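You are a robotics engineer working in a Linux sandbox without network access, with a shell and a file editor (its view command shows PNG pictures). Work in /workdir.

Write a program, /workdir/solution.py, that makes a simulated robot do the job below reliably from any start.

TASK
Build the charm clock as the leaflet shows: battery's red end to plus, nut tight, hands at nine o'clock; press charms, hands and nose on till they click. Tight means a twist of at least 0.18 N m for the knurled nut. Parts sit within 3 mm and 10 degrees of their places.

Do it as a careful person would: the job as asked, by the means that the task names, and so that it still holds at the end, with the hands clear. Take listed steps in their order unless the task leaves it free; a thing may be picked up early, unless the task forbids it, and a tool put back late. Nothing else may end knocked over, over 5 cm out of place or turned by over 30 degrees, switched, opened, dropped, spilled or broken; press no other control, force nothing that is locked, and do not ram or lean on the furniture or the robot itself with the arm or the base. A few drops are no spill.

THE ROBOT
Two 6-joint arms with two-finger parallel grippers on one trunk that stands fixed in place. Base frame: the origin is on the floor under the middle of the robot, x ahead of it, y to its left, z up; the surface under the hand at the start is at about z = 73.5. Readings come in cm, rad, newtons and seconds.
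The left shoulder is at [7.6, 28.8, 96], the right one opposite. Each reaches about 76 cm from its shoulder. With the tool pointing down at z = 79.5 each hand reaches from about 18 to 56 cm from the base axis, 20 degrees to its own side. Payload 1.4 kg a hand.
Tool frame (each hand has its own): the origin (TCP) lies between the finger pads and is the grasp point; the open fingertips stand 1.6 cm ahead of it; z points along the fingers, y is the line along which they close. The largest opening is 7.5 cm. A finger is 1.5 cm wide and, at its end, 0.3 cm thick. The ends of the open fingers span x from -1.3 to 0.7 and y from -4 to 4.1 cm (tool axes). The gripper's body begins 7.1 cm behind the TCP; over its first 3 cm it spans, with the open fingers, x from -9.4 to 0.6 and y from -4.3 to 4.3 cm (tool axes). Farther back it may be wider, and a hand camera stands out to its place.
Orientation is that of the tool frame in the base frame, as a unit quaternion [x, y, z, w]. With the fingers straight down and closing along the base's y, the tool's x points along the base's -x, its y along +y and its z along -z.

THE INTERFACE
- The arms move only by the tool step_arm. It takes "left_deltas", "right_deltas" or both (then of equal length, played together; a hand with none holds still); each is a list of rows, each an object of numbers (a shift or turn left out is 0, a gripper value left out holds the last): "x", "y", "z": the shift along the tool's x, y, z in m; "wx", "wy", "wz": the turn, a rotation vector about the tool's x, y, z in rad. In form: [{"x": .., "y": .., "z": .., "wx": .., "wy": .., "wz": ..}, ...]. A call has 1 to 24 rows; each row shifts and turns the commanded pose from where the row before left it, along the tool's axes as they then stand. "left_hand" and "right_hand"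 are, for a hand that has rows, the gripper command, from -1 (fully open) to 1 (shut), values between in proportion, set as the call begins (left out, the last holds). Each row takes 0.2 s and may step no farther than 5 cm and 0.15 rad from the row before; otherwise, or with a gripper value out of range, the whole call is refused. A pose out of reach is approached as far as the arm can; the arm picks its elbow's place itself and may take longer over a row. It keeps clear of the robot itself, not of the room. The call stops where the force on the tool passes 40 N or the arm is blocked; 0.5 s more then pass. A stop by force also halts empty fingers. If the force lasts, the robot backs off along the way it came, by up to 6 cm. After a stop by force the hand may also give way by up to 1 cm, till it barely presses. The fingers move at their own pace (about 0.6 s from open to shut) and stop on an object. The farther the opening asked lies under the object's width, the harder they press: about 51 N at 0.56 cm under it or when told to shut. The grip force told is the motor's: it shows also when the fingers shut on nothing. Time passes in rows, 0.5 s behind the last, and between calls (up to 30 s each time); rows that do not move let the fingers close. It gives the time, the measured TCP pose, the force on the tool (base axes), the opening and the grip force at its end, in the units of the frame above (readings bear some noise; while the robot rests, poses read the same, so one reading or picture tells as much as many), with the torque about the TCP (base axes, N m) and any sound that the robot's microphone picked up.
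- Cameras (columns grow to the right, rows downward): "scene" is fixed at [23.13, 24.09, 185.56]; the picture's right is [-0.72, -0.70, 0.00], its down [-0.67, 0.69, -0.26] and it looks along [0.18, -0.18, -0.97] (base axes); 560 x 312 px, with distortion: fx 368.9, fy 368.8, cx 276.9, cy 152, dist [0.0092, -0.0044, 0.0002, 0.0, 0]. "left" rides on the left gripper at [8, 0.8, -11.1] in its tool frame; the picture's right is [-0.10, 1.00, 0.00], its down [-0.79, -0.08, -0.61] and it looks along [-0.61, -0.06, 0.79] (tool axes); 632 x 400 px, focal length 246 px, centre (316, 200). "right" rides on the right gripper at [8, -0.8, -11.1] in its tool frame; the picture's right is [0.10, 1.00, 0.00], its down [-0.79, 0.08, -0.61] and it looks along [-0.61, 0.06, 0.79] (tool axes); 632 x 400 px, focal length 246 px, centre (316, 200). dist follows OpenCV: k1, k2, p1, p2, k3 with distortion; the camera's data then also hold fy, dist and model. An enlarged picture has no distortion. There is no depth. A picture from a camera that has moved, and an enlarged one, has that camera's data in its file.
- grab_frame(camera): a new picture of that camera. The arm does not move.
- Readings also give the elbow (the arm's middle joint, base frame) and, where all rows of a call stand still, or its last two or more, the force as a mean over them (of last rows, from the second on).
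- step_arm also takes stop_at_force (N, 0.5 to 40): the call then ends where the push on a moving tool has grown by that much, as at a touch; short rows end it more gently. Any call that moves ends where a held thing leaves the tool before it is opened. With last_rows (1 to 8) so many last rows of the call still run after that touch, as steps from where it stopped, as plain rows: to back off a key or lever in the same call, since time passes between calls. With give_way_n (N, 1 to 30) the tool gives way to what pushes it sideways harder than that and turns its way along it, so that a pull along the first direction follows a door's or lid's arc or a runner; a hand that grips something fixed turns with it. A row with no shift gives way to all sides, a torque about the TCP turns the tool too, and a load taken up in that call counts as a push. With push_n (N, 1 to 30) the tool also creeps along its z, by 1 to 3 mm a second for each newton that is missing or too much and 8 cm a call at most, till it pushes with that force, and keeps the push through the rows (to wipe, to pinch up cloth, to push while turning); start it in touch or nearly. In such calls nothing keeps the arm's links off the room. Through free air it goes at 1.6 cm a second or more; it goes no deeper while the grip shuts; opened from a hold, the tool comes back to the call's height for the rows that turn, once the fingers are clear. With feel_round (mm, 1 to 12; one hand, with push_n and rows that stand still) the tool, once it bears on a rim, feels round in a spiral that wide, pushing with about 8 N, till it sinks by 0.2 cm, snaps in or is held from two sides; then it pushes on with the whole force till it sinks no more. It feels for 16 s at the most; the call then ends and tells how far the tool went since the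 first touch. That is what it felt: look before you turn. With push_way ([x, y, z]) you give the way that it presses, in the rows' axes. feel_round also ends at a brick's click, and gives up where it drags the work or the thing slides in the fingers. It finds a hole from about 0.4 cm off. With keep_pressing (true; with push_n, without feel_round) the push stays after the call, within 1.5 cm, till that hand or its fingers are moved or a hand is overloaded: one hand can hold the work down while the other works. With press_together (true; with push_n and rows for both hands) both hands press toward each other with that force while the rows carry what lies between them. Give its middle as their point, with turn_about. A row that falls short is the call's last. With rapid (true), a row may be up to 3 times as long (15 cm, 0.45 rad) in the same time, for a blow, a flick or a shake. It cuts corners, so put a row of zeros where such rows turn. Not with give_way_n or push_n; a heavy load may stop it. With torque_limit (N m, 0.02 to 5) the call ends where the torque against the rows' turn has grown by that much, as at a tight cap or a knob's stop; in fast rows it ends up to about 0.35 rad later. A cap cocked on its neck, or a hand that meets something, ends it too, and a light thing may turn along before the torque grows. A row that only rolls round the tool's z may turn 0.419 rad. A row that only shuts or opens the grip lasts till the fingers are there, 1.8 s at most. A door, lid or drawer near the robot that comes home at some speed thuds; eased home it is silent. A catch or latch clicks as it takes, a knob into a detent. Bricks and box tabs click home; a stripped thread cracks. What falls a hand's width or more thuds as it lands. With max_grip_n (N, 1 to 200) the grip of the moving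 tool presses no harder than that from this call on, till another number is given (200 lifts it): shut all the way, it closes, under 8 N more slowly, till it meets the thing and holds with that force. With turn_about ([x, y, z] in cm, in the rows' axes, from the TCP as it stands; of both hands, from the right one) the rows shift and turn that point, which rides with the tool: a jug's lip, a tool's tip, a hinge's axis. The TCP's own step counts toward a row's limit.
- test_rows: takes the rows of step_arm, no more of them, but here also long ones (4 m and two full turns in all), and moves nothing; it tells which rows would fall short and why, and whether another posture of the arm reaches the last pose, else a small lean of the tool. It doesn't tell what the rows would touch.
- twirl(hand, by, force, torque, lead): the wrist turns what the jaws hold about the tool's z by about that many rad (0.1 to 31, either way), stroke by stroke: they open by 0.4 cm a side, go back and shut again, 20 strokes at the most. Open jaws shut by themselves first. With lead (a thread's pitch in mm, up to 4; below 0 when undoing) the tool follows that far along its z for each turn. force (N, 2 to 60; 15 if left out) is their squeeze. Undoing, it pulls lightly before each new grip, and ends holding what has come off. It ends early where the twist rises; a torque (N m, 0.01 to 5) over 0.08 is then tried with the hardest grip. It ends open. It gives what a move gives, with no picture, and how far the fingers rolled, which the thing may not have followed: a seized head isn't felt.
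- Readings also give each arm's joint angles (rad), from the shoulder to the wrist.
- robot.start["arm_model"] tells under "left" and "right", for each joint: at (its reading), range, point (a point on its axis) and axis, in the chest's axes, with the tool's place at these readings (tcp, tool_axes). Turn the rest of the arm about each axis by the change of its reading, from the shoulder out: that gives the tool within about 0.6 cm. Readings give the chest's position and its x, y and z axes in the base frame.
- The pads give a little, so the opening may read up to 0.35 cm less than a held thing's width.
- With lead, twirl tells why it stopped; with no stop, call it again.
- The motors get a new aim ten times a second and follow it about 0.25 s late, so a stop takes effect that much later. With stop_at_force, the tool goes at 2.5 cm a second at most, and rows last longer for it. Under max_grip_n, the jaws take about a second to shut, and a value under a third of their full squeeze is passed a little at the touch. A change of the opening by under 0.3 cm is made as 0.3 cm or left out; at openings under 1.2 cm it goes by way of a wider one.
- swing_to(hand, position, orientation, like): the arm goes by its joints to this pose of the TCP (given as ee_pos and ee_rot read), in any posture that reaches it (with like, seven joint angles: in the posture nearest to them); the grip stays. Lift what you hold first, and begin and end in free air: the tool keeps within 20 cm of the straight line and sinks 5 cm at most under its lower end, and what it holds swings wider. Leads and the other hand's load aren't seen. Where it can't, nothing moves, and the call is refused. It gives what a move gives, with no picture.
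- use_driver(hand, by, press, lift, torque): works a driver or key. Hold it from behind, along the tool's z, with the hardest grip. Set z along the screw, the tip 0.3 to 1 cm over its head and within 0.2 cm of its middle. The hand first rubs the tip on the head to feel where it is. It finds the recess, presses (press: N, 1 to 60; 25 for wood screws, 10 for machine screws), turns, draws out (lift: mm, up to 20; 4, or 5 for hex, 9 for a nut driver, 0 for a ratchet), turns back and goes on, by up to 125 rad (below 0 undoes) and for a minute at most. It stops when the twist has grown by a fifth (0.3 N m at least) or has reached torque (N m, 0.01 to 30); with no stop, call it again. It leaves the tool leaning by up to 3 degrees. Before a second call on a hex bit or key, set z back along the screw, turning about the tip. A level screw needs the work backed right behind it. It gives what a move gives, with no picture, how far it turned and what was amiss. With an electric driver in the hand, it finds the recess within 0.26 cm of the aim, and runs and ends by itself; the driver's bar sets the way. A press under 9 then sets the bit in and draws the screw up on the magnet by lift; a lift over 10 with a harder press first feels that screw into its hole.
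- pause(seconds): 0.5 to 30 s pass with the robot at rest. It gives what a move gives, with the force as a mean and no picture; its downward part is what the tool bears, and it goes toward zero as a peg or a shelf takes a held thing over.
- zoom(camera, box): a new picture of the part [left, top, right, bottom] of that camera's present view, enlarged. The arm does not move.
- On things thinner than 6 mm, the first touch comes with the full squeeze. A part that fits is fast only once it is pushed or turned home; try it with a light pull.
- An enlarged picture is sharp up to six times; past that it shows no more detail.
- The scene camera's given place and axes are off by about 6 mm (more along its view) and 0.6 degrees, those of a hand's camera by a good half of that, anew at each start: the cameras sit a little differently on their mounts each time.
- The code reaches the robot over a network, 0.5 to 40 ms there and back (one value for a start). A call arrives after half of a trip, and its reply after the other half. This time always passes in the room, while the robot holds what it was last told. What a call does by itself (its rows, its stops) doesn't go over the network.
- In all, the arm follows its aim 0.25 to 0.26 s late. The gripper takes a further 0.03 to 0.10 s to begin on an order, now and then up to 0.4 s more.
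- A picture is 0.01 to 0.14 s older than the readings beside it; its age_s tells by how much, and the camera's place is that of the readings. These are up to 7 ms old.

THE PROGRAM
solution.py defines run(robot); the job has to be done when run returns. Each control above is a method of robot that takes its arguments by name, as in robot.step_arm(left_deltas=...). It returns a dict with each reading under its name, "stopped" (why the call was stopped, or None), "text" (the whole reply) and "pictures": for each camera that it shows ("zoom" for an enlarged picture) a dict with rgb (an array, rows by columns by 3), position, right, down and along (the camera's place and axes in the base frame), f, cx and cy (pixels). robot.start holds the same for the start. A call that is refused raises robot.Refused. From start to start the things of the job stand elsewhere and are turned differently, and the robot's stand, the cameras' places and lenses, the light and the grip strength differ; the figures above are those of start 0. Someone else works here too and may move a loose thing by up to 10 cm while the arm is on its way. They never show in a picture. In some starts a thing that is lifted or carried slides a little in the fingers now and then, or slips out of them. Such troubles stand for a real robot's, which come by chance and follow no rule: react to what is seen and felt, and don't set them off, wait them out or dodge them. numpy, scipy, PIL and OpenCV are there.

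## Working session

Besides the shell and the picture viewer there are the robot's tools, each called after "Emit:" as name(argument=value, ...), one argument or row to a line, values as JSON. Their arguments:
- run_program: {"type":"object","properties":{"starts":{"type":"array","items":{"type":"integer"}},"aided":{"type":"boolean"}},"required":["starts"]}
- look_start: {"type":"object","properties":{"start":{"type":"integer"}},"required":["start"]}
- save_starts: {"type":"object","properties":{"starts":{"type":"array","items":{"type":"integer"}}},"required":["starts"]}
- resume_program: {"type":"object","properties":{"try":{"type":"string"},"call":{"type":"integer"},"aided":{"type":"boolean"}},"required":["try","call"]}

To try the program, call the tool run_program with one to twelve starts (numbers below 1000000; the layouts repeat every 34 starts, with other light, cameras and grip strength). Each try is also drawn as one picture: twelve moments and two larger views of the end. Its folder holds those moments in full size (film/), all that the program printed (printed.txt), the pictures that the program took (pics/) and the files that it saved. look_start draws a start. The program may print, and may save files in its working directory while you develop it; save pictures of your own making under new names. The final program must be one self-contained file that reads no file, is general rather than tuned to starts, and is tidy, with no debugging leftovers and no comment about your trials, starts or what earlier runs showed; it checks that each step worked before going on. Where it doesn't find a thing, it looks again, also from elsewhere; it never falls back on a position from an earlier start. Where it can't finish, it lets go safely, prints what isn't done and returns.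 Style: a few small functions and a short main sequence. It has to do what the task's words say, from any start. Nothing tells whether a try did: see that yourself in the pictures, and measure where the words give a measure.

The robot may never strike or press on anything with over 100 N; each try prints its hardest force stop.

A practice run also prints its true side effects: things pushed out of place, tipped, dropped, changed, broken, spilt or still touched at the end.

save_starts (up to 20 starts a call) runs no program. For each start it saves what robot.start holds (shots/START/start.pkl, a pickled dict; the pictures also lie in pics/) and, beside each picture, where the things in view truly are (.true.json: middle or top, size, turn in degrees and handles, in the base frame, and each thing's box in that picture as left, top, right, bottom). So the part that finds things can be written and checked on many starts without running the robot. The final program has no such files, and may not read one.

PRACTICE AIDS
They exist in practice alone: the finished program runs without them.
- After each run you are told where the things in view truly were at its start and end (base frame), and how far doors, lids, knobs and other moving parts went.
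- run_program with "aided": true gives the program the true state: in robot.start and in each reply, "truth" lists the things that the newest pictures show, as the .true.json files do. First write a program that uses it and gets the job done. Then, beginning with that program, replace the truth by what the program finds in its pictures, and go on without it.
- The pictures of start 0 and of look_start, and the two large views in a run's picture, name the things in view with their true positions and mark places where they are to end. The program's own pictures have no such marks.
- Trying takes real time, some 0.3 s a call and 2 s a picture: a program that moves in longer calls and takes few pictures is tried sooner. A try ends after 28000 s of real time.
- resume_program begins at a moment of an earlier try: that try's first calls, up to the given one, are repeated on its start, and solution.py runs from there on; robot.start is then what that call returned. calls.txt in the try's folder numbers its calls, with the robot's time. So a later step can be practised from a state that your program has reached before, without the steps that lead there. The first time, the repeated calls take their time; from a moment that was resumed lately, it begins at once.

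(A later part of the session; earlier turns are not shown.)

```bash
cd /workdir; cat src/d_arm.py src/e_calibrate.py
```

```text
# ---------------------------------------------------------------- the arms

SHOULDERS = {'left': shift(6, 30, 96), 'right': shift(6, -30, 96)}
UPPER_ARM, FOREARM, FOREARM_BEND, WRIST = 26.4, np.hypot(24.5, 6), np.arctan2(6, 24.5), 7.4
FLANGE = turn(1, np.pi) @ shift(4.4, 0, 16.63)
LOWEST = np.array([-2.0, -1.5, FOREARM_BEND + 0.15, -1.5, -1.45, -2.0])
HIGHEST = np.array([2.0, 2.0, 2.9, 1.5, 1.45, 2.0])
FRICTION_LAG, LOADED_LAG = np.array([7, 4, 6, 6, 6.5, 6]) / 1000, np.array([0, 9, 0, 0, 0, 0]) / 1000
BACKLASH = np.array([2.7, 0, 0, 0, 1, 0.5]) / 1000
STIFFNESS = np.array([80, 80, 80, 10, 10, 10]) * 100
WIDE_OPEN, FINGERTIP, PAD = 7.5, 1.6, np.array([-0.05, 0, 1.25])
HOVER, CRUISE = 4.0, TABLE + 11
# The camera, the gripper's body and the fingertips, in the tool frame, and the outline of them all.
CAMERA = np.vstack([block(7.2, 10.2, -2.2, 2.2, -12.4), block(7.2, 8.7, -2.2, 2.2, -10.2), block(2, 5, -2, 2, -10)])
BODY, TIPS = block(-9.4, 1, -5, 5, -7.1), block(-0.6, 0.6, -2.6, 2.6, FINGERTIP)
OUTLINE = np.vstack([CAMERA, *np.linspace(TIPS, BODY, 9)])


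def forward(shoulder, joints):
    """The tool's pose(s) for six joint angles."""
    q = np.moveaxis(joints, -1, 0)
    return (shoulder @ turn(2, q[0]) @ shift(2) @ turn(1, q[1]) @ shift(z=UPPER_ARM) @ turn(1, q[2])
            @ shift(-6, 0, 24.5) @ turn(1, q[3]) @ shift(z=WRIST) @ turn(1, -np.pi) @ turn(0, q[4]) @ turn(2, q[5]) @ FLANGE)


def inverse(shoulder, pose, least_bend=0.0):
    """The joint angles for the tool's pose(s). Where that is too far, the arm stretches toward it."""
    wrist = inv(shoulder) @ pose @ inv(FLANGE)
    swing = np.arctan2(wrist[..., 1, 3], wrist[..., 0, 3])
    m = turn(2, -swing) @ wrist
    dip = np.pi + np.arctan2(m[..., 0, 2], m[..., 2, 2])
    out, up = m[..., 0, 3] - 2 - WRIST * np.sin(dip), m[..., 2, 3] - WRIST * np.cos(dip)
    cosine = (out ** 2 + up ** 2 - UPPER_ARM ** 2 - FOREARM ** 2) / (2 * UPPER_ARM * FOREARM)
    bend = np.arccos(np.clip(cosine, -1, np.cos(least_bend)))
    lift = np.arctan2(out, up) - np.arctan2(FOREARM * np.sin(bend), UPPER_ARM + FOREARM * np.cos(bend))
    return np.stack([swing, lift, bend + FOREARM_BEND, dip - lift - bend - FOREARM_BEND,
                     np.arcsin(np.clip(-m[..., 1, 2], -1, 1)), np.arctan2(m[..., 1, 0], m[..., 1, 1])], -1)


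def pointing(heading, pitch):
    """The tool's turn: fingers down, leaning forward by pitch, the camera looking along heading."""
    return turn(2, heading) @ turn(1, np.pi - np.asarray(pitch))


def hand_points(opening):
    """Points on the fingers, the gripper's body and its camera, in the tool frame."""
    points = [CAMERA, BODY, BODY * [1, 1 / 3, 1]]
    for z in (1.6, 1.4, 1.0, 0.5, 0, -1, -2, -3, -4, -5.2):
        back, front, thick = (np.interp(-z, -FINGER[:, 0], column) for column in FINGER.T[1:])
        points.append([(x, side * (opening / 2 + y), z)
                       for x in np.linspace(back, front, 5) for y in (0, thick) for side in (-1, 1)])
    return np.vstack(points)


def clearance(poses):
    """How far the hand stays from the beam and from the arms' posts. Under the beam it needs room to rise a little."""
    x, y, z = np.moveaxis(carry(poses, OUTLINE), -1, 0)
    beam = np.maximum.reduce([x - BEAM_FRONT, z - BEAM_TOP, BEAM_BOTTOM - 0.7 - z])
    return np.minimum(beam, np.hypot(x - 6, abs(y) - 30) - POST_RADIUS).min(-1)


def above(poses, height=HOVER):
    """The pose(s) raised, and near the beam also drawn away from it, so that the hand is free and its camera can see."""
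    poses = shift(z=height) @ poses
    poses[..., 0, 3] += 1.5 * np.maximum(BEAM_FRONT + 6 - poses[..., 0, 3], 0)
    return poses


def as_rows(poses):
    steps = [untwist(inv(a) @ b) * [0.01, 0.01, 0.01, 1, 1, 1] for a, b in zip(poses, poses[1:])]
    return [dict(zip(('x', 'y', 'z', 'wx', 'wy', 'wz'), map(float, step))) for step in steps]


class Arm:
    """One arm with its camera. Its joints and poses are the true ones: the readings, corrected by the calibration."""

    def __init__(self, robot, side):
        self.robot, self.side, self.shoulder = robot, side, SHOULDERS[side]
        self.offsets, self.sag, self.reading = np.zeros(6), np.zeros(2), None
        self.lag = self.load = np.zeros(6)
        self.clicked = False
        self.note(robot.start)
        data = robot.start['pictures'][side]
        self.given_lens = self.lens = inv(self.pose) @ camera_pose(data)
        self.focal, self.centre, self.size = data['f'], (data['cx'], data['cy']), np.array(data['rgb'].shape[1::-1])

    def note(self, reply):
        pose = shift(*reply[self.side + '_ee_pos'])
        pose[:3, :3] = Rotation.from_quat(reply[self.side + '_ee_rot']).as_matrix()
        motors = inverse(SHOULDERS[self.side], pose)
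        self.reading = motors if self.reading is None else np.clip(self.reading, motors - BACKLASH, motors + BACKLASH)
        self.opening, self.torque, self.reply = reply[self.side + '_width'], reply[self.side + '_wrist_torque'][2], reply
        self.listen(reply)

    def listen(self, reply):
        self.clicked |= any(sound in str(reply.get('heard')) for sound in ('snap', 'click'))
        return reply

    def errors(self, joints):
        """What the true joint angles have more than the readings."""
        errors = np.zeros_like(joints) + self.offsets
        errors[..., 1] += self.sag[0] * (np.sin(joints[..., 1]) - 0.5)
        errors[..., 3] += self.sag[1] * np.sin(joints[..., 1:4].sum(-1))
        return errors

    @property
    def joints(self):
        return self.reading + self.errors(self.reading)

    @property
    def pose(self):
        return forward(self.shoulder, self.joints)

    def margin(self, poses):
        """How far (rad) the joints stay from their limits at the pose(s); below 0 it is out of reach.

        The elbow's room counts less, as a stretched arm is unsteady. A centimetre to the robot's body counts as 0.1 rad.
        """
        joints = inverse(self.shoulder, poses)
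        reading = joints - self.errors(joints)
        room = np.minimum((np.minimum(reading, joints) - LOWEST) * [1, 1, 0.45, 1, 1, 1], HIGHEST - reading).min(-1)
        return np.minimum(room, 0.1 * (0.2 + np.minimum(clearance(poses), clearance(forward(SHOULDERS[self.side], reading)))))

    def send(self, rows, opening=None, **options):
        """Plays rows. Tells whether they were cut short."""
        if opening is not None:
            options[self.side + '_hand'] = float(np.clip(1 - 2 * opening / WIDE_OPEN, -1, 1))
        self.note(self.robot.step_arm(**{self.side + '_deltas': rows}, **options))
        halted = bool(self.reply['stopped']) or 'out of reach' in self.reply['text']
        if halted or 'now the measured' in self.reply['text']:
            self.lag = self.load = np.zeros(6)
        log('step', self, rows=rows, options=options)  # DBG
        return halted

    def give(self, joints, push):
        """How far the aims must lie past these angles for the soft joints to press the fingers straight down."""
        steps = forward(self.shoulder, joints + 1e-4 * np.eye(6)) - forward(self.shoulder, joints)
        return -push * (steps @ np.r_[PAD, 1])[:, 2] / 1e-4 / STIFFNESS

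    def follow(self, path, push=None, stride=4.0, rest=1, least=1, **options):
        """Goes through a list of joint angles. The last aim leads by as much as friction will hold each joint back.

        With push (N, 0 too) the hand expects to bear on something, and presses down with that force.
        Tells whether the way was cut short.
        """
        path = np.vstack([self.reading, np.clip(path - self.errors(np.array(path)), LOWEST, HIGHEST)])
        last = path[-1] - path[-2]
        way, far = np.sign(last), abs(last) > 0.015
        friction = FRICTION_LAG + LOADED_LAG * abs(np.sin(path[-1, 1]))
        carried = self.lag if push is not None else np.clip(self.lag, -2.5 * friction, 2.5 * friction)
        slack = friction - carried * way
        loads = [self.load] + [self.give(joints, push or 0) for joints in path[1:]]
        aims = path + loads + np.array([self.lag] + [carried] * (len(path) - 1))
        aims[-1] += way * np.where(far, slack, np.maximum(slack, 0.001) * np.clip(abs(last) / 0.002, 0, 1) ** 2)
        rows = []
        for a, b in zip(aims, aims[1:]):
            poses = forward(self.shoulder, np.linspace(a, b, 9))
            length = sum(max(norm(six[:3]) / stride, norm(six[3:]) / 0.12) for six in map(untwist, inv(poses[:-1]) @ poses[1:]))
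            count = max(int(max(length, abs(b - a)[:3].max() / 0.12)) + 1, least)
            rows += as_rows(forward(self.shoulder, np.linspace(a, b, count + 1)))
        rows += [{'x': 0}] * rest
        for first in range(0, len(rows), 24):
            if self.send(rows[first:first + 24], **options):
                return True
        self.load, self.lag = loads[-1], aims[-1] - loads[-1] - self.reading
        if push is None:
            self.lag = np.where(far, friction * way, np.clip(self.lag, -2.5 * friction, 2.5 * friction))
        return False

    def press(self, push):
        """Presses down with a force from where the hand is."""
        self.follow([self.joints], push, stride=0.8, rest=2)

    def relax(self):
        """Takes back the aims' lead, so that nothing jumps when the fingers move."""
        aims = np.linspace(self.reading + self.lag + self.load, self.reading, 4)
        if not self.send(as_rows(forward(self.shoulder, aims))):
            self.lag, self.load = aims[-1] - self.reading, np.zeros(6)

    def line(self, pose):
        """Joint angles along the straight way from here to a pose."""
        start = self.pose
        way = untwist(inv(start) @ pose)
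        count = int(max(norm(way[:3]) / 2, norm(way[3:]) / 0.1)) + 1
        return [inverse(self.shoulder, start @ twist(way * (k + 1) / count), 0.2) for k in range(count)]

    def go(self, path, **options):
        if path and self.follow(path, **options) and (self.reply['stopped'] or abs(self.joints - path[-1]).max() > 0.06):
            raise Trouble(f'the {self.side} arm met something')

    def move(self, pose, **options):
        self.go(self.line(pose), **options)

    def lift(self, height=HOVER):
        self.move(above(self.pose, height), least=2, rest=2)

    def come_down(self, pose, **options):
        """Goes to a pose from just above it, so that friction holds the joints back in a known way."""
        self.move(shift(z=1.0) @ pose, least=3, **options)
        self.move(pose, least=4, rest=3)

    def come_round(self, pose):
        """Comes down to a pose, and once or twice more if the fingers end up too far from it."""
        for _ in range(3):
            self.come_down(pose)
            if norm(self.miss(pose) / [0.5, 0.5, 0.3]) < 1:
                break

    def miss(self, pose):
        """How far the finger pads are from where they would be at that pose."""
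        return (self.pose - pose)[:3] @ np.r_[PAD, 1]

    def raised(self, joints, height):
        """The posture nearest to this one in which no part of the hand is below that height."""
        for _ in range(4):
            pose = forward(self.shoulder, joints)
            missing = height - carry(pose, hand_points(WIDE_OPEN))[:, 2].min()
            if missing > 0.05:
                joints = inverse(self.shoulder, shift(z=missing) @ pose, 0.35)
                joints = np.clip(joints - self.offsets, LOWEST, HIGHEST) + self.offsets
        return joints

    def travel(self, pose, **options):
        """Goes up, across above everything on the table and if need be above the beam, and down to a pose."""
        start, goal = self.joints, inverse(self.shoulder, pose, 0.3)
        for cruise in (CRUISE, BEAM_TOP + 2):
            up, down = ([self.raised(joints, height) for height in np.linspace(TABLE, cruise, 4)[1:]] for joints in (start, goal))
            across = [self.raised(joints, cruise) for joints in np.linspace(up[-1], down[-1], 6)[1:-1]]
            if clearance(forward(self.shoulder, np.linspace(up[-1:] + across, across + down[-1:], 5))).min() > 2:
                break
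        path = [start] + up + across + down[::-1] + [goal]
        self.go([b for a, b in zip(path, path[1:]) if norm(a - b) > 1e-3], rest=2, **options)

    def park(self):
        outward = np.sign(self.shoulder[1, 3])
        pose = shift(20, 52 * outward, 98) @ pointing(outward, 0)
        if apart(self.pose, pose) > 3:
            self.travel(pose)

    def grip(self, opening, **options):
        before = self.reading
        if not self.send([{'x': 0}] * 3, opening, **options):
            self.lag = self.lag + before - self.reading

    def shut(self):
        """Shuts the fingers gently, so that nothing is flicked away, and then squeezes."""
        self.relax()
        self.grip(0, max_grip_n=6)
        self.grip(0, max_grip_n=200)

    def wait(self):
        self.send([{'x': 0}] * 4)

    def look(self, points=None, box=None):
        """A picture, enlarged to take in these points or that box."""
        camera = self.pose @ self.lens
        if points is not None:
            pixels = Picture(np.zeros((8, 8, 3)), self.focal, self.centre, camera).project(points)
            box = np.clip([pixels.min(0), pixels.max(0)], 0, self.size).ravel()
        if box is None:
            data = self.listen(self.robot.grab_frame(camera=self.side))['pictures'][self.side]
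        else:
            half = self.size / 2 * np.clip(np.max(np.subtract(box[2:], box[:2]) / self.size), 1 / 5, 0.99)
            middle = np.clip(np.add(box[2:], box[:2]) / 2, half, self.size - half)
            box = [*map(float, middle - half), *map(float, middle + half)]
            data = self.listen(self.robot.zoom(camera=self.side, box=box))['pictures']['zoom']
        log('pic', self, data=data)  # DBG
        return Picture(data['rgb'], data['f'], (data['cx'], data['cy']), camera, moved(finger_model(self.opening), self.pose))


# ---------------------------------------------------------------- calibration

def viewpoints(arm, place, count):
    """Well spread poses from which the hand camera sees a place clear of the fingers."""
    outward = np.arctan2(*(place - arm.shoulder[:3, 3])[1::-1])
    for distances in ((24, 29), (24, 29, 35, 42)):
        grid = np.meshgrid(outward + np.linspace(-1.5, 1.5, 11), np.linspace(-0.3, 0.75, 8), (-0.25, 0, 0.25), distances)
        heading, pitch, roll, distance = (axis.ravel() for axis in grid)
        poses = pointing(heading, pitch) @ turn(0, roll)
        sight = carry(arm.lens, distance[:, None] * [0, -0.3, 0.95])
        poses[:, :3, 3] = place - (poses[:, :3, :3] @ sight[..., None])[..., 0]
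        hand = carry(poses, hand_points(WIDE_OPEN))
        poses = poses[(arm.margin(poses) > 0.14) & (hand[..., 2].min(1) > CRUISE + 1) & (hand[..., 0].min(1) > 20)]
        if len(poses) > 35:
            break
    joints, chosen = inverse(arm.shoulder, poses) * [1, 1, 1, 1.5, 1.5, 0.7], [arm.joints]
    for _ in range(min(count, len(poses))):
        novelty = norm(joints[:, None] - chosen, axis=2).min(1)
        index = novelty.argmax() if len(chosen) > 1 else norm(joints - joints.mean(0), axis=1).argmin()
        chosen.append(joints[index])
        yield poses[index]


def around(thing, margin):
    """Points that enclose a thing with a margin."""
    points = points_of(thing.model)
    low, high = points.min(0), points.max(0)
    return carry(thing.pose, prism(oval(*(high - low)[:2] / 2 + margin, *(high + low)[:2] / 2), low[2], high[2]))


def find_large(picture, name, yaws=None, level=0.0):
    """The base or the dial in a picture whose camera pose may be some degrees off."""
    even, mat, view = against_mat(picture)
    fits = [identify(picture, even, view, name, place + [0, 0, level], 5, (3, 3, 3, 0.1, 0.1, 0.2), 1.2, yaws)
            for place, area, _ in blobs(picture, even, mat, view) if 120 < area < 900]
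    log_text('large', name, [round(thing.share, 2) for thing in fits])  # DBG
    return max((thing for thing in fits if thing.share > 0.72), key=lambda thing: thing.score, default=None)


# What is calibrated, as usual value and spread: joint offsets, sag, the shoulder's mount, the camera's mount.
USUAL = np.r_[np.zeros(6), 0.009, 0.01, 0, 0, -0.5, 0, -0.01, np.zeros(6)]
SPREAD = np.r_[0.01, 0.015, 0.015, 0.07, 0.04, 0.04, 0.005, 0.005, 3, 3, 0.6, 0.008, 0.008, [0.3] * 3, [0.006] * 3]


def adjust(arm, sightings, base, first):
    """Fits an arm's errors to its sightings of the base and of its own fingers. Returns each sighting's misfit.

    The first arm also places the base.
    """
    readings, bases, fingers = map(np.array, zip(*sightings))
    start, ahead = base.pose, np.array([0, 0.7, 1.3, 1.14, 0, 0])

    def misfit(values):
        own = USUAL + SPREAD * values[3:]
        arm.offsets, arm.sag, arm.lens = own[:6], own[6:8], twist(own[13:]) @ arm.given_lens
        arm.shoulder = SHOULDERS[arm.side] @ twist(np.r_[own[8:13], 0])
        base.pose = flat(*start[:2, 3] + values[:2] * first, TABLE, yaw_of(start) + values[2] * first)
        seen = inv(base.pose) @ forward(arm.shoulder, readings + arm.errors(readings)) @ arm.lens @ bases
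        return np.r_[np.ravel(np.c_[untwist(seen) / [0.07, 0.07, 0.06, 0.003, 0.003, 0.003],
                                    untwist(arm.lens @ fingers) / [0.08, 0.04, 0.08, 0.02, 0.02, 0.01]]),
                     (forward(arm.shoulder, ahead + arm.errors(ahead)) - forward(SHOULDERS[arm.side], ahead))[:2, 3] / 0.8,
                     values[:3] / 10, values[3:]]

    fit = least_squares(misfit, np.zeros(3 + len(USUAL)))
    fit = least_squares(misfit, fit.x, loss='soft_l1', f_scale=2)
    log_text('cal', len(sightings), np.sqrt(np.mean(fit.fun[:-24] ** 2)), base.pose[:2, 3], np.degrees(arm.offsets), fit.x[9:])  # DBG
    return norm(misfit(fit.x)[:12 * len(sightings)].reshape(-1, 12), axis=1)


def find_fingers(arm, picture):
    """Where a picture shows the fingers, and the share of their outline."""
    fits = []
    for step in np.vstack([np.zeros(3), np.eye(3), -np.eye(3)]):
        start = arm.pose @ shift(*0.8 * step)
        fits.append(refine(picture, finger_model(arm.opening), arm.pose, [1] * 3 + [0.02] * 3, 1.5, before=[], start=start))
        if fits[-1][1] > 0.8:
            break
    return max(fits, key=lambda fit: fit[1])


def calibrate(arm, base, first):
    """Calibrates an arm from several views of the base."""
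    sightings = []
    for pose in viewpoints(arm, base.pose[:3, 3], 14):
        arm.travel(pose)
        arm.grip(WIDE_OPEN)
        tag('cal')  # DBG
        jaws = carry(arm.pose, block(0, 0, -4.5, 4.5, -1, 2))
        picture = arm.look(np.vstack([around(base, 1.5 if len(sightings) > 1 else 5), jaws]))
        if len(sightings) > 1:
            seen = Thing('base', *refine(picture, base.model, base.pose, (1, 1, 1, 0.04, 0.04, 0.04), 1.2))
        else:
            seen = find_large(picture, 'base', yaw_of(base.pose) + np.array([-0.1, 0, 0.1]))
        fingers, share = find_fingers(arm, picture)
        log_text('seen', seen and seen.share, share)  # DBG
        if seen and seen.share > 0.68 and share > 0.65:
            sightings.append((arm.reading, *inv(picture.camera) @ [seen.pose, fingers]))
            misfits = adjust(arm, sightings, base, first)
            if len(sightings) > 5 and misfits.max() > 5:
                log_text('OUTLIER', misfits)  # DBG
                del sightings[misfits.argmax()]
                adjust(arm, sightings, base, first)
        if len(sightings) == 8:
            break
    if len(sightings) < 5:
        raise Trouble(f'the {arm.side} arm could not be calibrated')
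```

```bash
cd /workdir; cat src/f_bench.py src/g_plan.py
```

```text
# ---------------------------------------------------------------- what lies where

def lookouts(arm, more_swing=0, more_roll=0):
    """Poses from which an arm's camera covers its half of the table, from ever more sides. Angles are in degrees."""
    side = np.sign(arm.shoulder[1, 3])
    for swing, roll in ((-11, 11), (-38, 0), (16, 0)):
        for lift, bend, dip in ((35, 62, 83), (16, 93, 83), (46, 47, 72)):
            yield forward(arm.shoulder, np.radians([swing * side + more_swing, lift, bend, dip, 0, roll * side + more_roll]))


class Bench:
    """The two arms, and what is known of the things on the table."""

    def __init__(self, robot):
        self.arms = [Arm(robot, 'left'), Arm(robot, 'right')]
        self.base, self.home, self.load, self.tight = None, None, None, False
        self.loose, self.fitted, self.tried, self.upset = [], [], [], set()
        self.dice = np.random.default_rng(0)

    @property
    def dial_on(self):
        return any(thing.name == 'dial' for thing in self.fitted)

    def use(self, arm):
        for other in self.arms:
            if other is not arm:
                other.park()

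    def set_up(self):
        """Finds the base, calibrates both arms on it and looks the table over."""
        self.use(self.arms[0])
        base = self.find_base(self.arms[0])
        for arm in self.arms:
            self.use(arm)
            calibrate(arm, base, arm is self.arms[0])
            for pose in list(lookouts(arm))[:3]:
                self.scan(arm, pose, ['dial', *SMALL_PARTS])
        self.base, self.home = base, base.pose

    def find_base(self, arm):
        for pose in lookouts(arm):
            arm.travel(pose)
            tag('find')  # DBG
            base = find_large(arm.look(), 'base')
            if base:
                return base
        raise Trouble('the base is not to be seen')

    def scan(self, arm, pose, names):
        self.use(arm)
        arm.travel(pose, opening=WIDE_OPEN)
        tag('tile')  # DBG
        if 'dial' in names and not self.known('dial'):
            self.loose += filter(None, [find_large(arm.look(), 'dial')])
        width, height = arm.size / 2
        for left in (0, width / 2, width):
            self.notice(arm.look(box=[left, 0, left + width, height]), set(names) - {'dial'})

    def kinds(self, names):
        """The kinds to look for. After a mishap, a part may lie any way up."""
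        return [kind for kind in KINDS if kind in names or part_of(kind) in self.upset.intersection(names)]

    def screen(self, picture):
        """Marks the clock, with a little room round it, as hiding the mat in this picture."""
        if self.base:
            picture.screens += moved(self.base.model + self.clock(), self.base.pose @ np.diag([1.03, 1.03, 1, 1]))
        return picture

    def notice(self, picture, names):
        for thing in spot(self.screen(picture), self.kinds(names)):
            rivals = [other for other in self.loose if thing.overlaps(other)]
            if all(thing.score > other.score or self.surplus(thing.part) < 0 < self.surplus(other.part) for other in rivals):
                self.loose = [other for other in self.loose if other not in rivals] + [thing]

    def look_around(self, arm, place, name):
        """Looks for a thing that is not where it was: at once from here, then from above that place."""
        self.use(arm)
        self.notice(arm.look(), [name])
        for pose in list(viewpoints(arm, np.r_[place[:2], TABLE], 2)):
            arm.travel(pose, opening=WIDE_OPEN)
            tag('around')  # DBG
            if name == 'dial':
                self.loose += filter(None, [None if self.known(name) else find_large(arm.look(), name)])
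            else:
                self.notice(arm.look(place + prism(oval(13), 0)), [name])

    def look_on_clock(self, arm, name):
        """Looks for a thing that may have fallen on the clock."""
        self.use(arm)
        place = next(step.place for step in STEPS if step.name == name)
        level = DIAL_SEAT + DIAL_FACE if self.dial_on else BASE_TOP
        places = np.vstack([prism(oval(7.5, count=9), level), [[0, 0, max(level, DIAL_SEAT)], place[:3, 3]]])
        for pose in list(viewpoints(arm, self.base.pose[:3, 3], 3)):
            arm.travel(pose, opening=WIDE_OPEN)
            self.locate(arm, reach=1.2)
            tag('onclock')  # DBG
            picture, clock = arm.look(around(self.base, 4)), moved(self.clock(), self.base.pose)
            even, _, view = against_mat(picture)
            even = erased(picture, even, clock)
            fits = [identify(picture, even, view, name, place, 3.5, LEANING, 0.3, behind=clock)
                    for place in carry(self.base.pose, places)]
            fitted = [Thing(thing.name, self.base.pose @ thing.pose) for thing in self.fitted if thing.name == name]
            best = max(fits, key=lambda fit: fit.score * (not any(map(fit.overlaps, fitted + self.known(name)))))
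            log_text('on clock', name, best.share, best.likeness, (inv(self.base.pose) @ best.pose)[:3, 3], np.degrees(lean_of(best.pose)))  # DBG
            if best.share > 0.55 and best.score > 0.8:
                return self.loose.append(best)

    def known(self, name):
        """The best seen loose things of a name, as many as are still needed."""
        things = sorted((thing for thing in self.loose if thing.part == name), key=lambda thing: -thing.score)
        return things[:len(things) - self.surplus(name)]

    def surplus(self, name):
        """How many more things of a name seem to lie about than are still needed."""
        return sum(thing.part == name for thing in self.loose) - sum(step.name == name for step in STEPS[len(self.fitted):])

    def find(self, name):
        """The loose things of a name. If none is known, the arms search the table, the clock and under the beam."""
        for rounds in (slice(3), slice(3, None)):
            for arm in self.arms[::-1]:
                for pose in list(lookouts(arm, *self.dice.uniform(-8, 8, 2)))[rounds]:
                    if not self.known(name):
                        self.scan(arm, pose, [name])
        for arm in self.arms:
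            if not self.known(name) and name != 'dial':
                self.look_on_clock(arm, name)
        for y in (30, 10, -10, -30):
            if not self.known(name):
                self.look_around(self.arms[y < 0], np.array([BEAM_FRONT, y, TABLE]), name)
        return self.known(name)

    def bears(self, thing):
        """Whether a loose thing lies on the clock."""
        return thing.pose[2, 3] > TABLE + 0.7 and apart(thing.pose, self.base.pose) < 11 + thing.radius

    def resting(self, thing):
        """A loose thing's pose, set level on the table unless it lies on the clock."""
        return thing.pose if self.bears(thing) else flat(*thing.pose[:2, 3], TABLE, yaw_of(thing.pose))

    def close_up(self, arm, thing, margin):
        """A picture of a loose thing, what shows behind it, and how far it may lie from where it was seen."""
        picture = arm.look(around(thing, margin))
        return (picture, moved(self.clock(), self.base.pose), LEANING) if self.bears(thing) else (self.screen(picture), (), LYING)

    def confirm(self, arm, thing):
        """Looks at a loose thing from close by and corrects its pose. Tells whether it is still there."""
        tag('hover')  # DBG
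        picture, behind, spread = self.close_up(arm, thing, 2)
        even, _, view = against_mat(picture)
        place, reach = np.r_[thing.middle[:2], thing.pose[2, 3] if behind else TABLE], 0.6 if behind or thing.radius > 9 else 0.25
        matched = identify(picture, erased(picture, even, behind), view, thing.name, place, 2, spread, reach, behind=behind)
        refitted = Thing(thing.name, *refine(picture, thing.model, thing.pose, spread, 2 * reach, behind))
        seen = max(matched, refitted, key=lambda fit: fit.share + 0.1 * (fit is matched))
        log_text('hover', thing.name, matched.share, matched.likeness, refitted.share, (seen.middle - thing.middle), np.degrees(wrap(yaw_of(seen.pose) - yaw_of(thing.pose))), 'z', seen.pose[2, 3] - TABLE)  # DBG
        others = [] if seen.share > 0.7 or behind else filter(seen.overlaps, spot(picture, self.kinds(SMALL_PARTS)))
        others = [other for other in others if other.name != thing.name and other.share > seen.share + 0.2]
        self.loose += others
        if others: log_text('MISTAKEN', others[0].name, others[0].share)  # DBG
        if others or seen.share < 0.4:
            return False
        thing.pose = min(seen.turns(), key=lambda pose: norm(pose[:3, :3] - thing.pose[:3, :3]))
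        return True

    def clock(self):
        """A model of the clock as far as it is built. What may sit a little off its place is not traced."""
        layers, things = ([], self.fitted[1:]) if self.dial_on else (list(self.base.model), self.fitted)
        for thing in things:
            layers += [layer._replace(traced=layer.traced and thing.name == 'dial') for layer in thing.layers]
        stacked = [points_of(thing.layers)[:, 2].max() for thing in self.fitted if not thing.pose[:2, 3].any()]
        return layers + (shaft_model(max(stacked)) if stacked else [])

    def locate(self, arm, before=(), reach=0.6):
        """Corrects the clock's pose from where the hand is, as the base may slide. Tells whether it was seen."""
        prior = flat(*self.base.pose[:2, 3], TABLE, yaw_of(self.base.pose))
        for widen in (1, 2.5):
            tag('clock')  # DBG
            picture = arm.look(around(self.base, 1.5))
            pose, share = refine(picture, self.clock(), prior, (0.6, 0.6, 0.25, 0.01, 0.01, 0.06), reach * widen,
                                 before=[*before, *picture.screens], start=self.base.pose)
            log_text('clock', share, untwist(inv(self.base.pose) @ pose) * [1, 1, 1, 57.3, 57.3, 57.3], 'z', pose[2, 3] - TABLE)  # DBG
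            if share > 0.5:
                self.base.pose = pose
                return True
            arm.wait()
        return False

    def keep_track(self, arm, before=(), reach=1.2):
        if not self.locate(arm, before, reach):
            raise Trouble('the clock has moved')

    def find_clock(self, arm):
        """Looks for the clock from high above, wherever it may have got to."""
        self.use(arm)
        for pose in list(viewpoints(arm, self.base.pose[:3, 3], 4)):
            arm.travel(pose, opening=WIDE_OPEN)
            if self.locate(arm, reach=1.2):
                return
            seen = find_large(arm.look(), 'dial' if self.dial_on else 'base', level=DIAL_SEAT * self.dial_on)
            if seen:
                self.base.pose = flat(*seen.pose[:2, 3], TABLE, yaw_of(seen.pose))
                if self.locate(arm, reach=1.5):
                    return
        raise Trouble('the clock is not to be seen')

    def relief(self, without, additions=()):
        lying = [layer for thing in self.loose if thing is not without for layer in thing.layers]
        return Relief(moved([*self.clock(), *additions], self.base.pose), lying)


class Relief:
    """A map of how high things stand, and a second one that leaves a wide berth round the clock."""
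    CELL, CORNER, SHAPE = 0.2, np.array([0, -80]), (450, 800)

    def __init__(self, clock, others):
        clock, others = self.draw(clock), self.draw(others)
        self.heights = cv2.dilate(np.maximum(clock, others), np.ones((3, 3), np.uint8))
        self.berth = cv2.dilate(clock + (clock > TABLE), cv2.getStructuringElement(cv2.MORPH_ELLIPSE, (9, 9)))

    def draw(self, layers):
        heights = np.full(self.SHAPE, TABLE, np.float32)
        for piece in sorted((piece for layer in layers for piece in layer.pieces), key=lambda piece: piece[:, 2].max()):
            cv2.fillConvexPoly(heights, cv2.convexHull(np.array(self.cells(piece)[::-1]).T.copy()), float(piece[:, 2].max()))
        return heights

    def cells(self, points):
        cells = np.clip(np.round((points[..., :2] - self.CORNER) / self.CELL), 0, np.subtract(self.SHAPE, 1))
        return tuple(np.moveaxis(cells.astype(np.int32), -1, 0))

    def blocked(self, points, heights):
        """For each set of points: the share that lies below a map."""
        return (points[..., 2] < heights[self.cells(points)] + 0.1).mean(-1)

    def free_spots(self, radius):
        """Places on the mat, within easy reach, that have nothing standing within that radius."""
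        room = ndimage.distance_transform_edt(self.heights <= TABLE) * self.CELL
        places = np.array([(x, y, TABLE) for x in range(24, 54, 2) for y in range(-36, 46, 2)])
        rooms, spots = np.minimum(room[self.cells(places)], places[:, 0] - BEAM_FRONT), []
        for index in np.argsort(-np.minimum(rooms, radius + 3) + 0.01 * norm(places[:, :2] - [32, 5], axis=1)):
            if rooms[index] > radius and all(norm(places[index] - spot) > 7 for spot in spots):
                spots.append(places[index])
        return spots[:12]


# ---------------------------------------------------------------- choosing a hold

# A hold: the tool's pose in the part's frame, the part's width between the jaws, a cost, and whether it serves for fitting.
Hold = namedtuple('Hold', 'tool width cost exact')
# A move: with which arm and hold to take a thing, where to bring it, and whether that is its place on the clock.
Move = namedtuple('Move', 'cost thing arm hold stop final')
DETOUR, CRAMPED = 1.0, 20


def tool_on(grip, pitch):
    """The tool's pose in a part's frame for a grip. Slanted fingers touch with a corner, so they are set a little ahead."""
    tool, ahead = pointing(grip.heading, pitch), np.interp(pitch, [-0.5, -0.1, 0.2, 0.4, 0.95], [-0.4, 0, 0, 0.15, 0.35])
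    height = grip.tip - carry(tool, hand_points(0))[:, 2].min()
    return shift(*carry(flat(grip.x, grip.y, 0, grip.heading), [ahead, 0, 0])[:2] - carry(tool, PAD)[:2], height) @ tool


def holds_on(name, tried=()):
    """All holds on a kind of part. Those near one that was tried before cost more."""
    holds = []
    for pitch in np.radians([*range(-36, 50, 6), 51, 54]):
        for grip in KINDS[name].grips:
            tool = tool_on(grip, pitch)
            repeats = sum(norm((tool - other.tool)[:3, :3]) < 0.5 for other in tried)
            cost = grip.cost + (3 if pitch > -0.15 else 12) * (pitch - 0.05) ** 2 + 0.5 * max(repeats - 1, 0)
            holds.append(Hold(tool, grip.width, cost, grip.cost < 3 and pitch > -0.45))
    return holds


def sight_lines(arm, tools):
    """Points between the camera, as it hovers over each of these poses, and the near side of what lies there."""
    near, camera = carry(tools, [[1.3, -1, 1], [1.3, 1, 1]]), carry(above(tools), [arm.lens[:3, 3]])
    return np.concatenate([near + share * (camera - near) for share in np.linspace(0.15, 0.9, 12)], axis=1)


def strain(arm, poses, holds, relief, gap):
    """For each pose of a part and each hold: how awkward that is for an arm; infinite where it cannot be done.

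    The gap is what the fingers need to open. With a wide one the part is on the table, and the clock must be well away.
    """
    tools = np.reshape(poses, (-1, 1, 4, 4)) @ np.array([hold.tool for hold in holds])
    margin = np.minimum(arm.margin(tools), arm.margin(above(tools)))
    result = np.where(margin > 0.03, np.interp(margin, [0.03, 0.13, 0.25], [4, 0.6, 0]), np.inf)
    for index, hold in enumerate(holds):
        able = np.flatnonzero(result[:, index] < np.inf)
        if len(able):
            narrow, wide = (carry(tools[able, index], hand_points(hold.width + room)) for room in (gap, gap + 0.8))
            cost = 0.5 * (relief.blocked(wide, relief.heights) > 0)
            if gap > 0.5:
                share = relief.blocked(wide, relief.berth) + relief.blocked(sight_lines(arm, tools[able, index]), relief.heights)
                cost += CRAMPED * ((share > 0) + 3 * share)
            result[able, index] += np.where(relief.blocked(narrow, relief.heights) > 0, np.inf, cost)
    return result


def best_holds(arm, poses, holds, relief, gap, extra=0):
    """The cheapest holds for a part in any of its equal poses: cost, hold and pose of each."""
    costs = strain(arm, poses, holds, relief, gap) + [hold.cost for hold in holds] + extra
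    return [(costs[:, index].min(), holds[index], poses[costs[:, index].argmin()])
            for index in np.argsort(costs.min(0)) if costs[:, index].min() < np.inf]


def tipping_holds(arm, thing, stops, holds, relief):
    """The cheapest holds for tipping a fallen thing by nearly a quarter turn, over a stop where that can be done again."""
    tip = turn(0, -1.4 * np.sin(KINDS[thing.name].grips[0].heading))
    tip = shift(z=0.2 - carry(tip, points_of(thing.model))[:, 2].min()) @ tip
    leaning = [hold for hold in holds if hold.tool[2, 0] < -0.7]
    return best_holds(arm, stops @ tip, leaning, relief, 1.0, strain(arm, stops, leaning, relief, 1.0)) if stops else []


def route(bench, thing, goal, direct=True):
    """The cheapest next move toward the goal, or for a fallen thing toward lying upright.

    Where no single hold suits both ends, the thing is first set down on a free spot, turned to suit the next hold.
    """
    relief, room, holds = bench.relief(thing), bench.relief(thing, FINISHED), holds_on(thing.name, bench.tried)
    exact = [hold for hold in holds if hold.exact]
    stops = [flat(*spot, yaw) for spot in room.free_spots(thing.radius + 1.5) for yaw in np.radians(np.arange(0, 360, 15))]
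    picks = {arm: best_holds(arm, [bench.resting(thing)], holds, relief, 1.0) for arm in bench.arms}
    fits = {arm: tipping_holds(arm, thing, stops, exact, relief) if thing.fallen
            else best_holds(arm, Thing(thing.name, goal).turns(), exact, relief, 0.4) for arm in bench.arms}
    moves = [Move(cost + other, thing, arm, hold, pose, not thing.fallen) for arm in bench.arms for cost, hold, _ in picks[arm]
             for other, same, pose in fits[arm] if direct and same is hold]
    if stops and min((move.cost for move in moves), default=np.inf) > DETOUR:
        onward = np.full(len(stops), np.inf)
        for arm in bench.arms:
            if fits[arm]:
                costs, chosen, _ = zip(*fits[arm][:20])
                total = strain(arm, stops, chosen, room, 1.0) + costs + [hold.cost for hold in chosen]
                onward = np.minimum(onward, total.min(1))
        for arm in bench.arms:
            if picks[arm]:
                costs, chosen, _ = zip(*picks[arm][:30])
                total = 0.5 * (strain(arm, stops, chosen, relief, 1.0) + costs) + onward[:, None] + DETOUR
                total += 0.005 * np.array([[apart(stop, thing.pose)] for stop in stops])
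                stop, index = np.unravel_index(total.argmin(), total.shape)
                moves.append(Move(total.min(), thing, arm, chosen[index], stops[stop], False))
    return min(moves, key=lambda move: move.cost, default=Move(np.inf, thing, *[None] * 4))


def hemmed_in(bench, thing):
    """Whether the finished clock would keep both hands from a thing, or hide it from their cameras."""
    relief, holds = bench.relief(thing, FINISHED), holds_on(thing.name)
    return all(cost > CRAMPED for arm in bench.arms for cost, _, _ in best_holds(arm, [bench.resting(thing)], holds, relief, 1.4))
```

```bash
cd /workdir; cat src/h_handle.py; cat src/j_main.py
```

```text
# ---------------------------------------------------------------- picking up and putting down

class Load:
    """A thing between an arm's fingers, with its pose in the tool frame."""

    def __init__(self, arm, thing, grasp):
        self.arm, self.thing, self.grasp = arm, thing, grasp

    @property
    def pose(self):
        return self.arm.pose @ self.grasp

    @property
    def layers(self):
        return moved(self.thing.model, self.pose)

    @property
    def gone(self):
        return self.arm.opening < 0.6

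    @property
    def tips(self):
        """The fingertips' height above the thing's underside."""
        return carry(inv(self.grasp), hand_points(0))[:, 2].min()

    def tool_at(self, pose, above=0.0):
        return shift(z=above) @ pose @ inv(self.grasp)

    def height(self, pose):
        return self.pose[2, 3] - pose[2, 3]

    def check(self, behind=()):
        """Looks at how the thing sits in the fingers, where it may have turned or slid."""
        if self.gone:
            raise Trouble(f'the {self.thing.part} slipped out')
        tag('held')  # DBG
        prior, model = self.pose, self.thing.model
        picture = self.arm.look(around(Thing(self.thing.name, prior), 0.7))
        fits = [refine(picture, model, prior, (0.3, 0.3, 0.15, 0.015, 0.015, 0.15), 0.4, behind)]
        if fits[0][1] < 0.55:
            guesses = [shift(*slide * self.arm.pose[:3, 0]) @ prior @ turn(2, yaw)
                       for slide in (0, -0.5, 0.5) for yaw in (0, -0.3, 0.3)]
            fits += [refine(picture, model, guess, (0.4, 0.4, 0.25, 0.06, 0.06, 0.2), 0.5, behind) for guess in guesses]
        pose, share = max(fits, key=lambda fit: fit[1] + 0.1 * (fit is fits[0]))
        log_text('held', self.thing.name, [round(fit[1], 2) for fit in fits], untwist(inv(prior) @ pose) * [1, 1, 1, 57.3, 57.3, 57.3], self.arm.opening)  # DBG
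        if share > 0.25:
            self.grasp = inv(self.arm.pose) @ pose
        return share > 0.25

    def let_go(self, gap):
        self.arm.relax()
        self.arm.grip(min(self.arm.opening + gap, WIDE_OPEN))
        self.arm.lift()

    def put_down(self, stop):
        """Sets the thing down on the table. From a tipped stop it settles into its next stance."""
        self.arm.travel(self.tool_at(stop, 1.2))
        self.check()
        if self.height(stop) < 2.7:
            self.arm.follow(self.arm.line(self.tool_at(stop, -0.15)), least=4)
        if self.height(stop) > 1.5:
            raise Trouble(f'the {self.thing.part} cannot be set down')
        pose, kind = self.pose, KINDS[self.thing.name]
        if self.thing.fallen and lean_of(stop) > 1:
            self.thing.name, pose = kind.tips_to, pose @ kind.stance @ inv(KINDS[kind.tips_to].stance)
        self.thing.pose = flat(*pose[:2, 3], TABLE, yaw_of(pose))
        log_text('put', self.pose[:3, 3] - stop[:3, 3], self.arm.reply[self.arm.side + '_contact_force'])  # DBG
        self.let_go(1.3)


def encircle(bench, move, opening):
    """Brings the open fingers round a thing until a picture shows them well placed. Tells whether that came about."""
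    thing, arm, hold, aim = move.thing, move.arm, move.hold, np.zeros(3)
    for attempt in range(7):
        arm.come_down(shift(*aim) @ thing.pose @ hold.tool, opening=opening)
        aim -= 0.4 * np.clip(arm.miss(thing.pose @ hold.tool), -0.3, 0.3)
        tag('round')  # DBG
        picture, behind, spread = bench.close_up(arm, thing, 0.8)
        pose, share = refine(picture, thing.model, thing.pose, np.divide(spread, 2), 0.4, behind)
        log_text('   round', share, 'by reading', arm.miss(thing.pose @ hold.tool), 'seen', arm.miss(pose @ hold.tool))  # DBG
        if share > 0.35:
            thing.pose = pose
        miss = norm(arm.miss(thing.pose @ hold.tool) / [0.5, 0.5, 0.14 + 0.015 * attempt])
        if miss < 1:
            return True
        arm.lift()
        if miss > 5:
            break
    return False


def take_hold(bench, move):
    """Shuts the fingers on a thing. Unless it is then held as planned, it is let go and None is returned."""
    thing, arm, hold = move.thing, move.arm, move.hold
    opening = min(hold.width + 1.4, WIDE_OPEN)
    if not encircle(bench, move, opening):
        return None
    grasp = inv(arm.pose) @ thing.pose
    load = Load(arm, thing, shift(y=inv(hold.tool)[1, 3] - grasp[1, 3]) @ grasp)
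    arm.shut()
    log_text('gripped', arm.opening, hold.width, arm.miss(thing.pose @ hold.tool), arm.reply[arm.side + '_grip_force'])  # DBG
    if not load.gone and (not hold.exact or abs(arm.opening + 0.1 - hold.width) < 0.45):
        seen = load.check(moved(bench.clock(), bench.base.pose) if bench.bears(thing) else ())
        log_text('   grasp error', (inv(load.grasp) - hold.tool)[:3] @ np.r_[PAD, 1], 'tips', load.tips)  # DBG
        reaches = arm.margin(load.tool_at(move.stop)) > min(arm.margin(move.stop @ hold.tool) - 0.03, 0.12)
        square = arm.opening > hold.width - 0.16 - 0.03 * len(bench.tried)
        if not move.final or seen and reaches and square and load.tips > KINDS[thing.name].least_tip:
            return load
    return load.let_go(opening - arm.opening)


def pick_up(bench, move):
    """Takes a thing off the table. Returns None if it has to be looked at again first."""
    thing, arm, hold = move.thing, move.arm, move.hold
    bench.tried.append(hold)
    bench.use(arm)
    arm.travel(above(thing.pose @ hold.tool), opening=min(hold.width + 2, WIDE_OPEN))
    before = thing.pose
    if not bench.confirm(arm, thing):
        bench.loose.remove(thing)
        bench.look_around(arm, before[:3, 3], thing.part)
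        return None
    if norm(untwist(inv(before) @ thing.pose) * [1, 1, 1, 0, 0, 5]) > 1.5 or arm.margin(bench.resting(thing) @ hold.tool) < 0.02:
        return None
    bench.load = take_hold(bench, move)
    if bench.load:
        arm.lift()
    return bench.load


def next_move(bench, things, goal, direct=True):
    move = min((route(bench, thing, goal, direct) for thing in things), key=lambda move: move.cost - move.thing.score)
    if move.arm: log_text('route', move.thing.name, move.thing.pose[:2, 3], move.cost, move.arm.side, 'final' if move.final else move.stop[:2, 3], 'pitch', np.degrees(np.arcsin(-move.hold.tool[2, 0])), 'width', move.hold.width)  # DBG
    return move if move.cost < np.inf else None


def slide_clock(bench, goal):
    """Takes the clock by the dial's muzzle and slides it over the mat to a pose. Returns the arm that did it."""
    seat, relief = shift(z=DIAL_SEAT), bench.relief(None)
    holds = [hold._replace(width=hold.width + 0.8) for hold in holds_on('dial', bench.tried)]
    choices = [(cost - 20 * min(arm.margin(goal @ seat @ hold.tool), 0.25), arm, hold) for arm in bench.arms
               for cost, hold, _ in best_holds(arm, [bench.base.pose @ seat], holds, relief, 0.4)]
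    if not choices:
        raise Trouble('the clock is out of reach')
    _, arm, hold = min(choices, key=lambda choice: choice[0])
    bench.use(arm)
    arm.travel(above(bench.base.pose @ seat @ hold.tool), opening=hold.width + 0.8)
    bench.keep_track(arm)
    arm.come_round(bench.base.pose @ seat @ hold.tool)
    arm.shut()
    load = Load(arm, bench.base, inv(arm.pose) @ bench.base.pose)
    log_text('slide', goal[:2, 3], arm.side, arm.opening, np.degrees(np.arcsin(-hold.tool[2, 0])))  # DBG
    if abs(arm.opening - 4.5) < 0.4:
        arm.follow(arm.line(load.tool_at(goal)), stride=1, rest=3)
    bench.base.pose = load.pose
    log_text('slid', load.pose[:2, 3], arm.reply[arm.side + '_contact_force'])  # DBG
    load.let_go(1.6)
    bench.keep_track(arm)
    return arm


def uncover(bench, name, things):
    """Slides the clock away from a thing that it hems in, or else from under each of the dial's ears, and looks there."""
    home = bench.home[:3, 3]

    def merit(way):
        return norm(home + way - hidden) - sum(norm(home + way - thing.middle) < 10 + thing.radius for thing in bench.loose)

    for hidden in [thing.middle for thing in things] or home + [[8, 8, 0], [8, -8, 0]]:
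        if norm(hidden - home) < 18 and not bench.known(name):
            way = max(prism(oval(10, count=12), 0)[3:10], key=merit)
            bench.look_around(slide_clock(bench, shift(*way) @ bench.home), hidden, name)
    if not bench.known(name):
        slide_home(bench)


def slide_home(bench):
    """Brings the clock back to where it stood at first, if it has got far from there."""
    if bench.dial_on and (apart(bench.base.pose, bench.home) > 3 or abs(yaw_of(inv(bench.home) @ bench.base.pose)) > 0.3):
        slide_clock(bench, bench.home)


def fetch(bench, step):
    """Takes up a step's part in a hold that suits its place. Returns the load and that place, turned to suit."""
    for _ in range(14):
        things = bench.find(step.name)
        move = things and next_move(bench, things, bench.base.pose @ step.place)
        if not move:
            bench.loose = [thing for thing in bench.loose if thing not in things]
            if step.name in bench.upset and bench.dial_on:
                uncover(bench, step.name, things)
            bench.upset.add(step.name)
            raise Trouble(f'no {step.name} is to be seen within reach')
        load = pick_up(bench, move)
        if load and move.final:
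            return load, inv(bench.base.pose) @ move.stop
        if load:
            load.put_down(move.stop)
            bench.load = None
    raise Trouble(f'the {step.name} could not be taken up')


def bring_near(bench, step):
    """Moves the step's parts that would be hard to get at beside the finished clock."""
    for _ in range(6):
        things = [thing for thing in bench.known(step.name) if hemmed_in(bench, thing)]
        move = things and next_move(bench, things, bench.base.pose @ step.place, direct=False)
        if not move:
            return
        load = pick_up(bench, move)
        if load:
            load.put_down(move.stop)
            bench.load = None


def set_aside(bench):
    """Raises the hands, and sets down on a free spot what one of them still holds."""
    for arm in bench.arms:
        if arm.pose[2, 3] < CRUISE:
            arm.relax()
            arm.follow(arm.line(above(arm.pose, 2)), least=2)
            if arm.follow([arm.raised(arm.joints, height) for height in np.linspace(arm.pose[2, 3], CRUISE, 6)], least=2):
                arm.move(shift(x=3) @ arm.pose)
    load = bench.load
    if load and not load.gone:
        relief = bench.relief(load.thing, FINISHED)
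        stops = [flat(*spot, yaw_of(load.pose) + yaw)
                 for spot in relief.free_spots(load.thing.radius + 1.5) for yaw in (0, -0.8, 0.8)]
        hold, chance = Hold(inv(load.grasp), load.arm.opening, 0, False), bench.dice.uniform(0, 0.3, (len(stops), 1))
        choices = stops and best_holds(load.arm, stops, [hold], relief, 1.0, chance)
        load.put_down(choices[0][2] if choices else load.thing.pose)
        bench.load = None


def recover(bench):
    """After a mishap: frees the hands, looks for what has slipped, and finds the clock anew."""
    if bench.load:
        bench.upset.add(bench.load.thing.part)
    set_aside(bench)
    load, bench.load = bench.load, None
    if load:
        name, place, count = load.thing.part, load.pose[:3, 3], len(bench.known(load.thing.part))
        bench.loose.remove(load.thing)
        bench.look_around(load.arm, place, name)
        if len(bench.known(name)) < count and name != 'dial':
            bench.look_on_clock(load.arm, name)
    if bench.base and not any(map(bench.bears, bench.known('dial'))):
        bench.find_clock(bench.arms[0])


# ---------------------------------------------------------------- the job

ATTEMPTS = 8


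def persist(bench, action, *arguments):
    """Does something, and after a mishap sorts things out and tries again."""
    bench.tried = []
    for attempt in range(ATTEMPTS):
        try:
            if attempt:
                recover(bench)
            return action(bench, *arguments)
        except Exception:
            log_text('TROUBLE', sys.exc_info()[1] if sys.exc_info()[0] is Trouble else 'Error ' + traceback.format_exc())  # DBG
            bench.tried += bench.tried[-1:]
            if attempt == ATTEMPTS - 1:
                raise


def build(bench):
    if bench.base: return resume(bench)  # DBG
    persist(bench, Bench.set_up)
    snap(bench, 'setup'); log_text('LOOSE', sorted(t.name for t in bench.loose))  # DBG
    for step in STEPS[2:]:
        persist(bench, bring_near, step)
    snap(bench, 'near'); return resume(bench)  # DBG
    for step in STEPS:
        persist(bench, fit, step)
        if step.name == 'nut':
            persist(bench, tighten)
        persist(bench, slide_home)


def withdraw(bench):
    """Lets go of what is held and takes both hands out of the way."""
    set_aside(bench)
    for arm in bench.arms:
        arm.park()


def run(robot):
    bench = Bench(robot)
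    try:
        build(bench)
        print('The clock is built.')
    except Exception as trouble:
        left = [step.name for step in STEPS[len(bench.fitted):]]
        print(f'Stopped, as {trouble}. Not done:', ', '.join(['tightening the nut'] * (not bench.tight) + left))
    for _ in range(ATTEMPTS):
        try:
            return withdraw(bench)
        except Exception as trouble:
            print(f'The hands are not clear yet, as {trouble}.')
```

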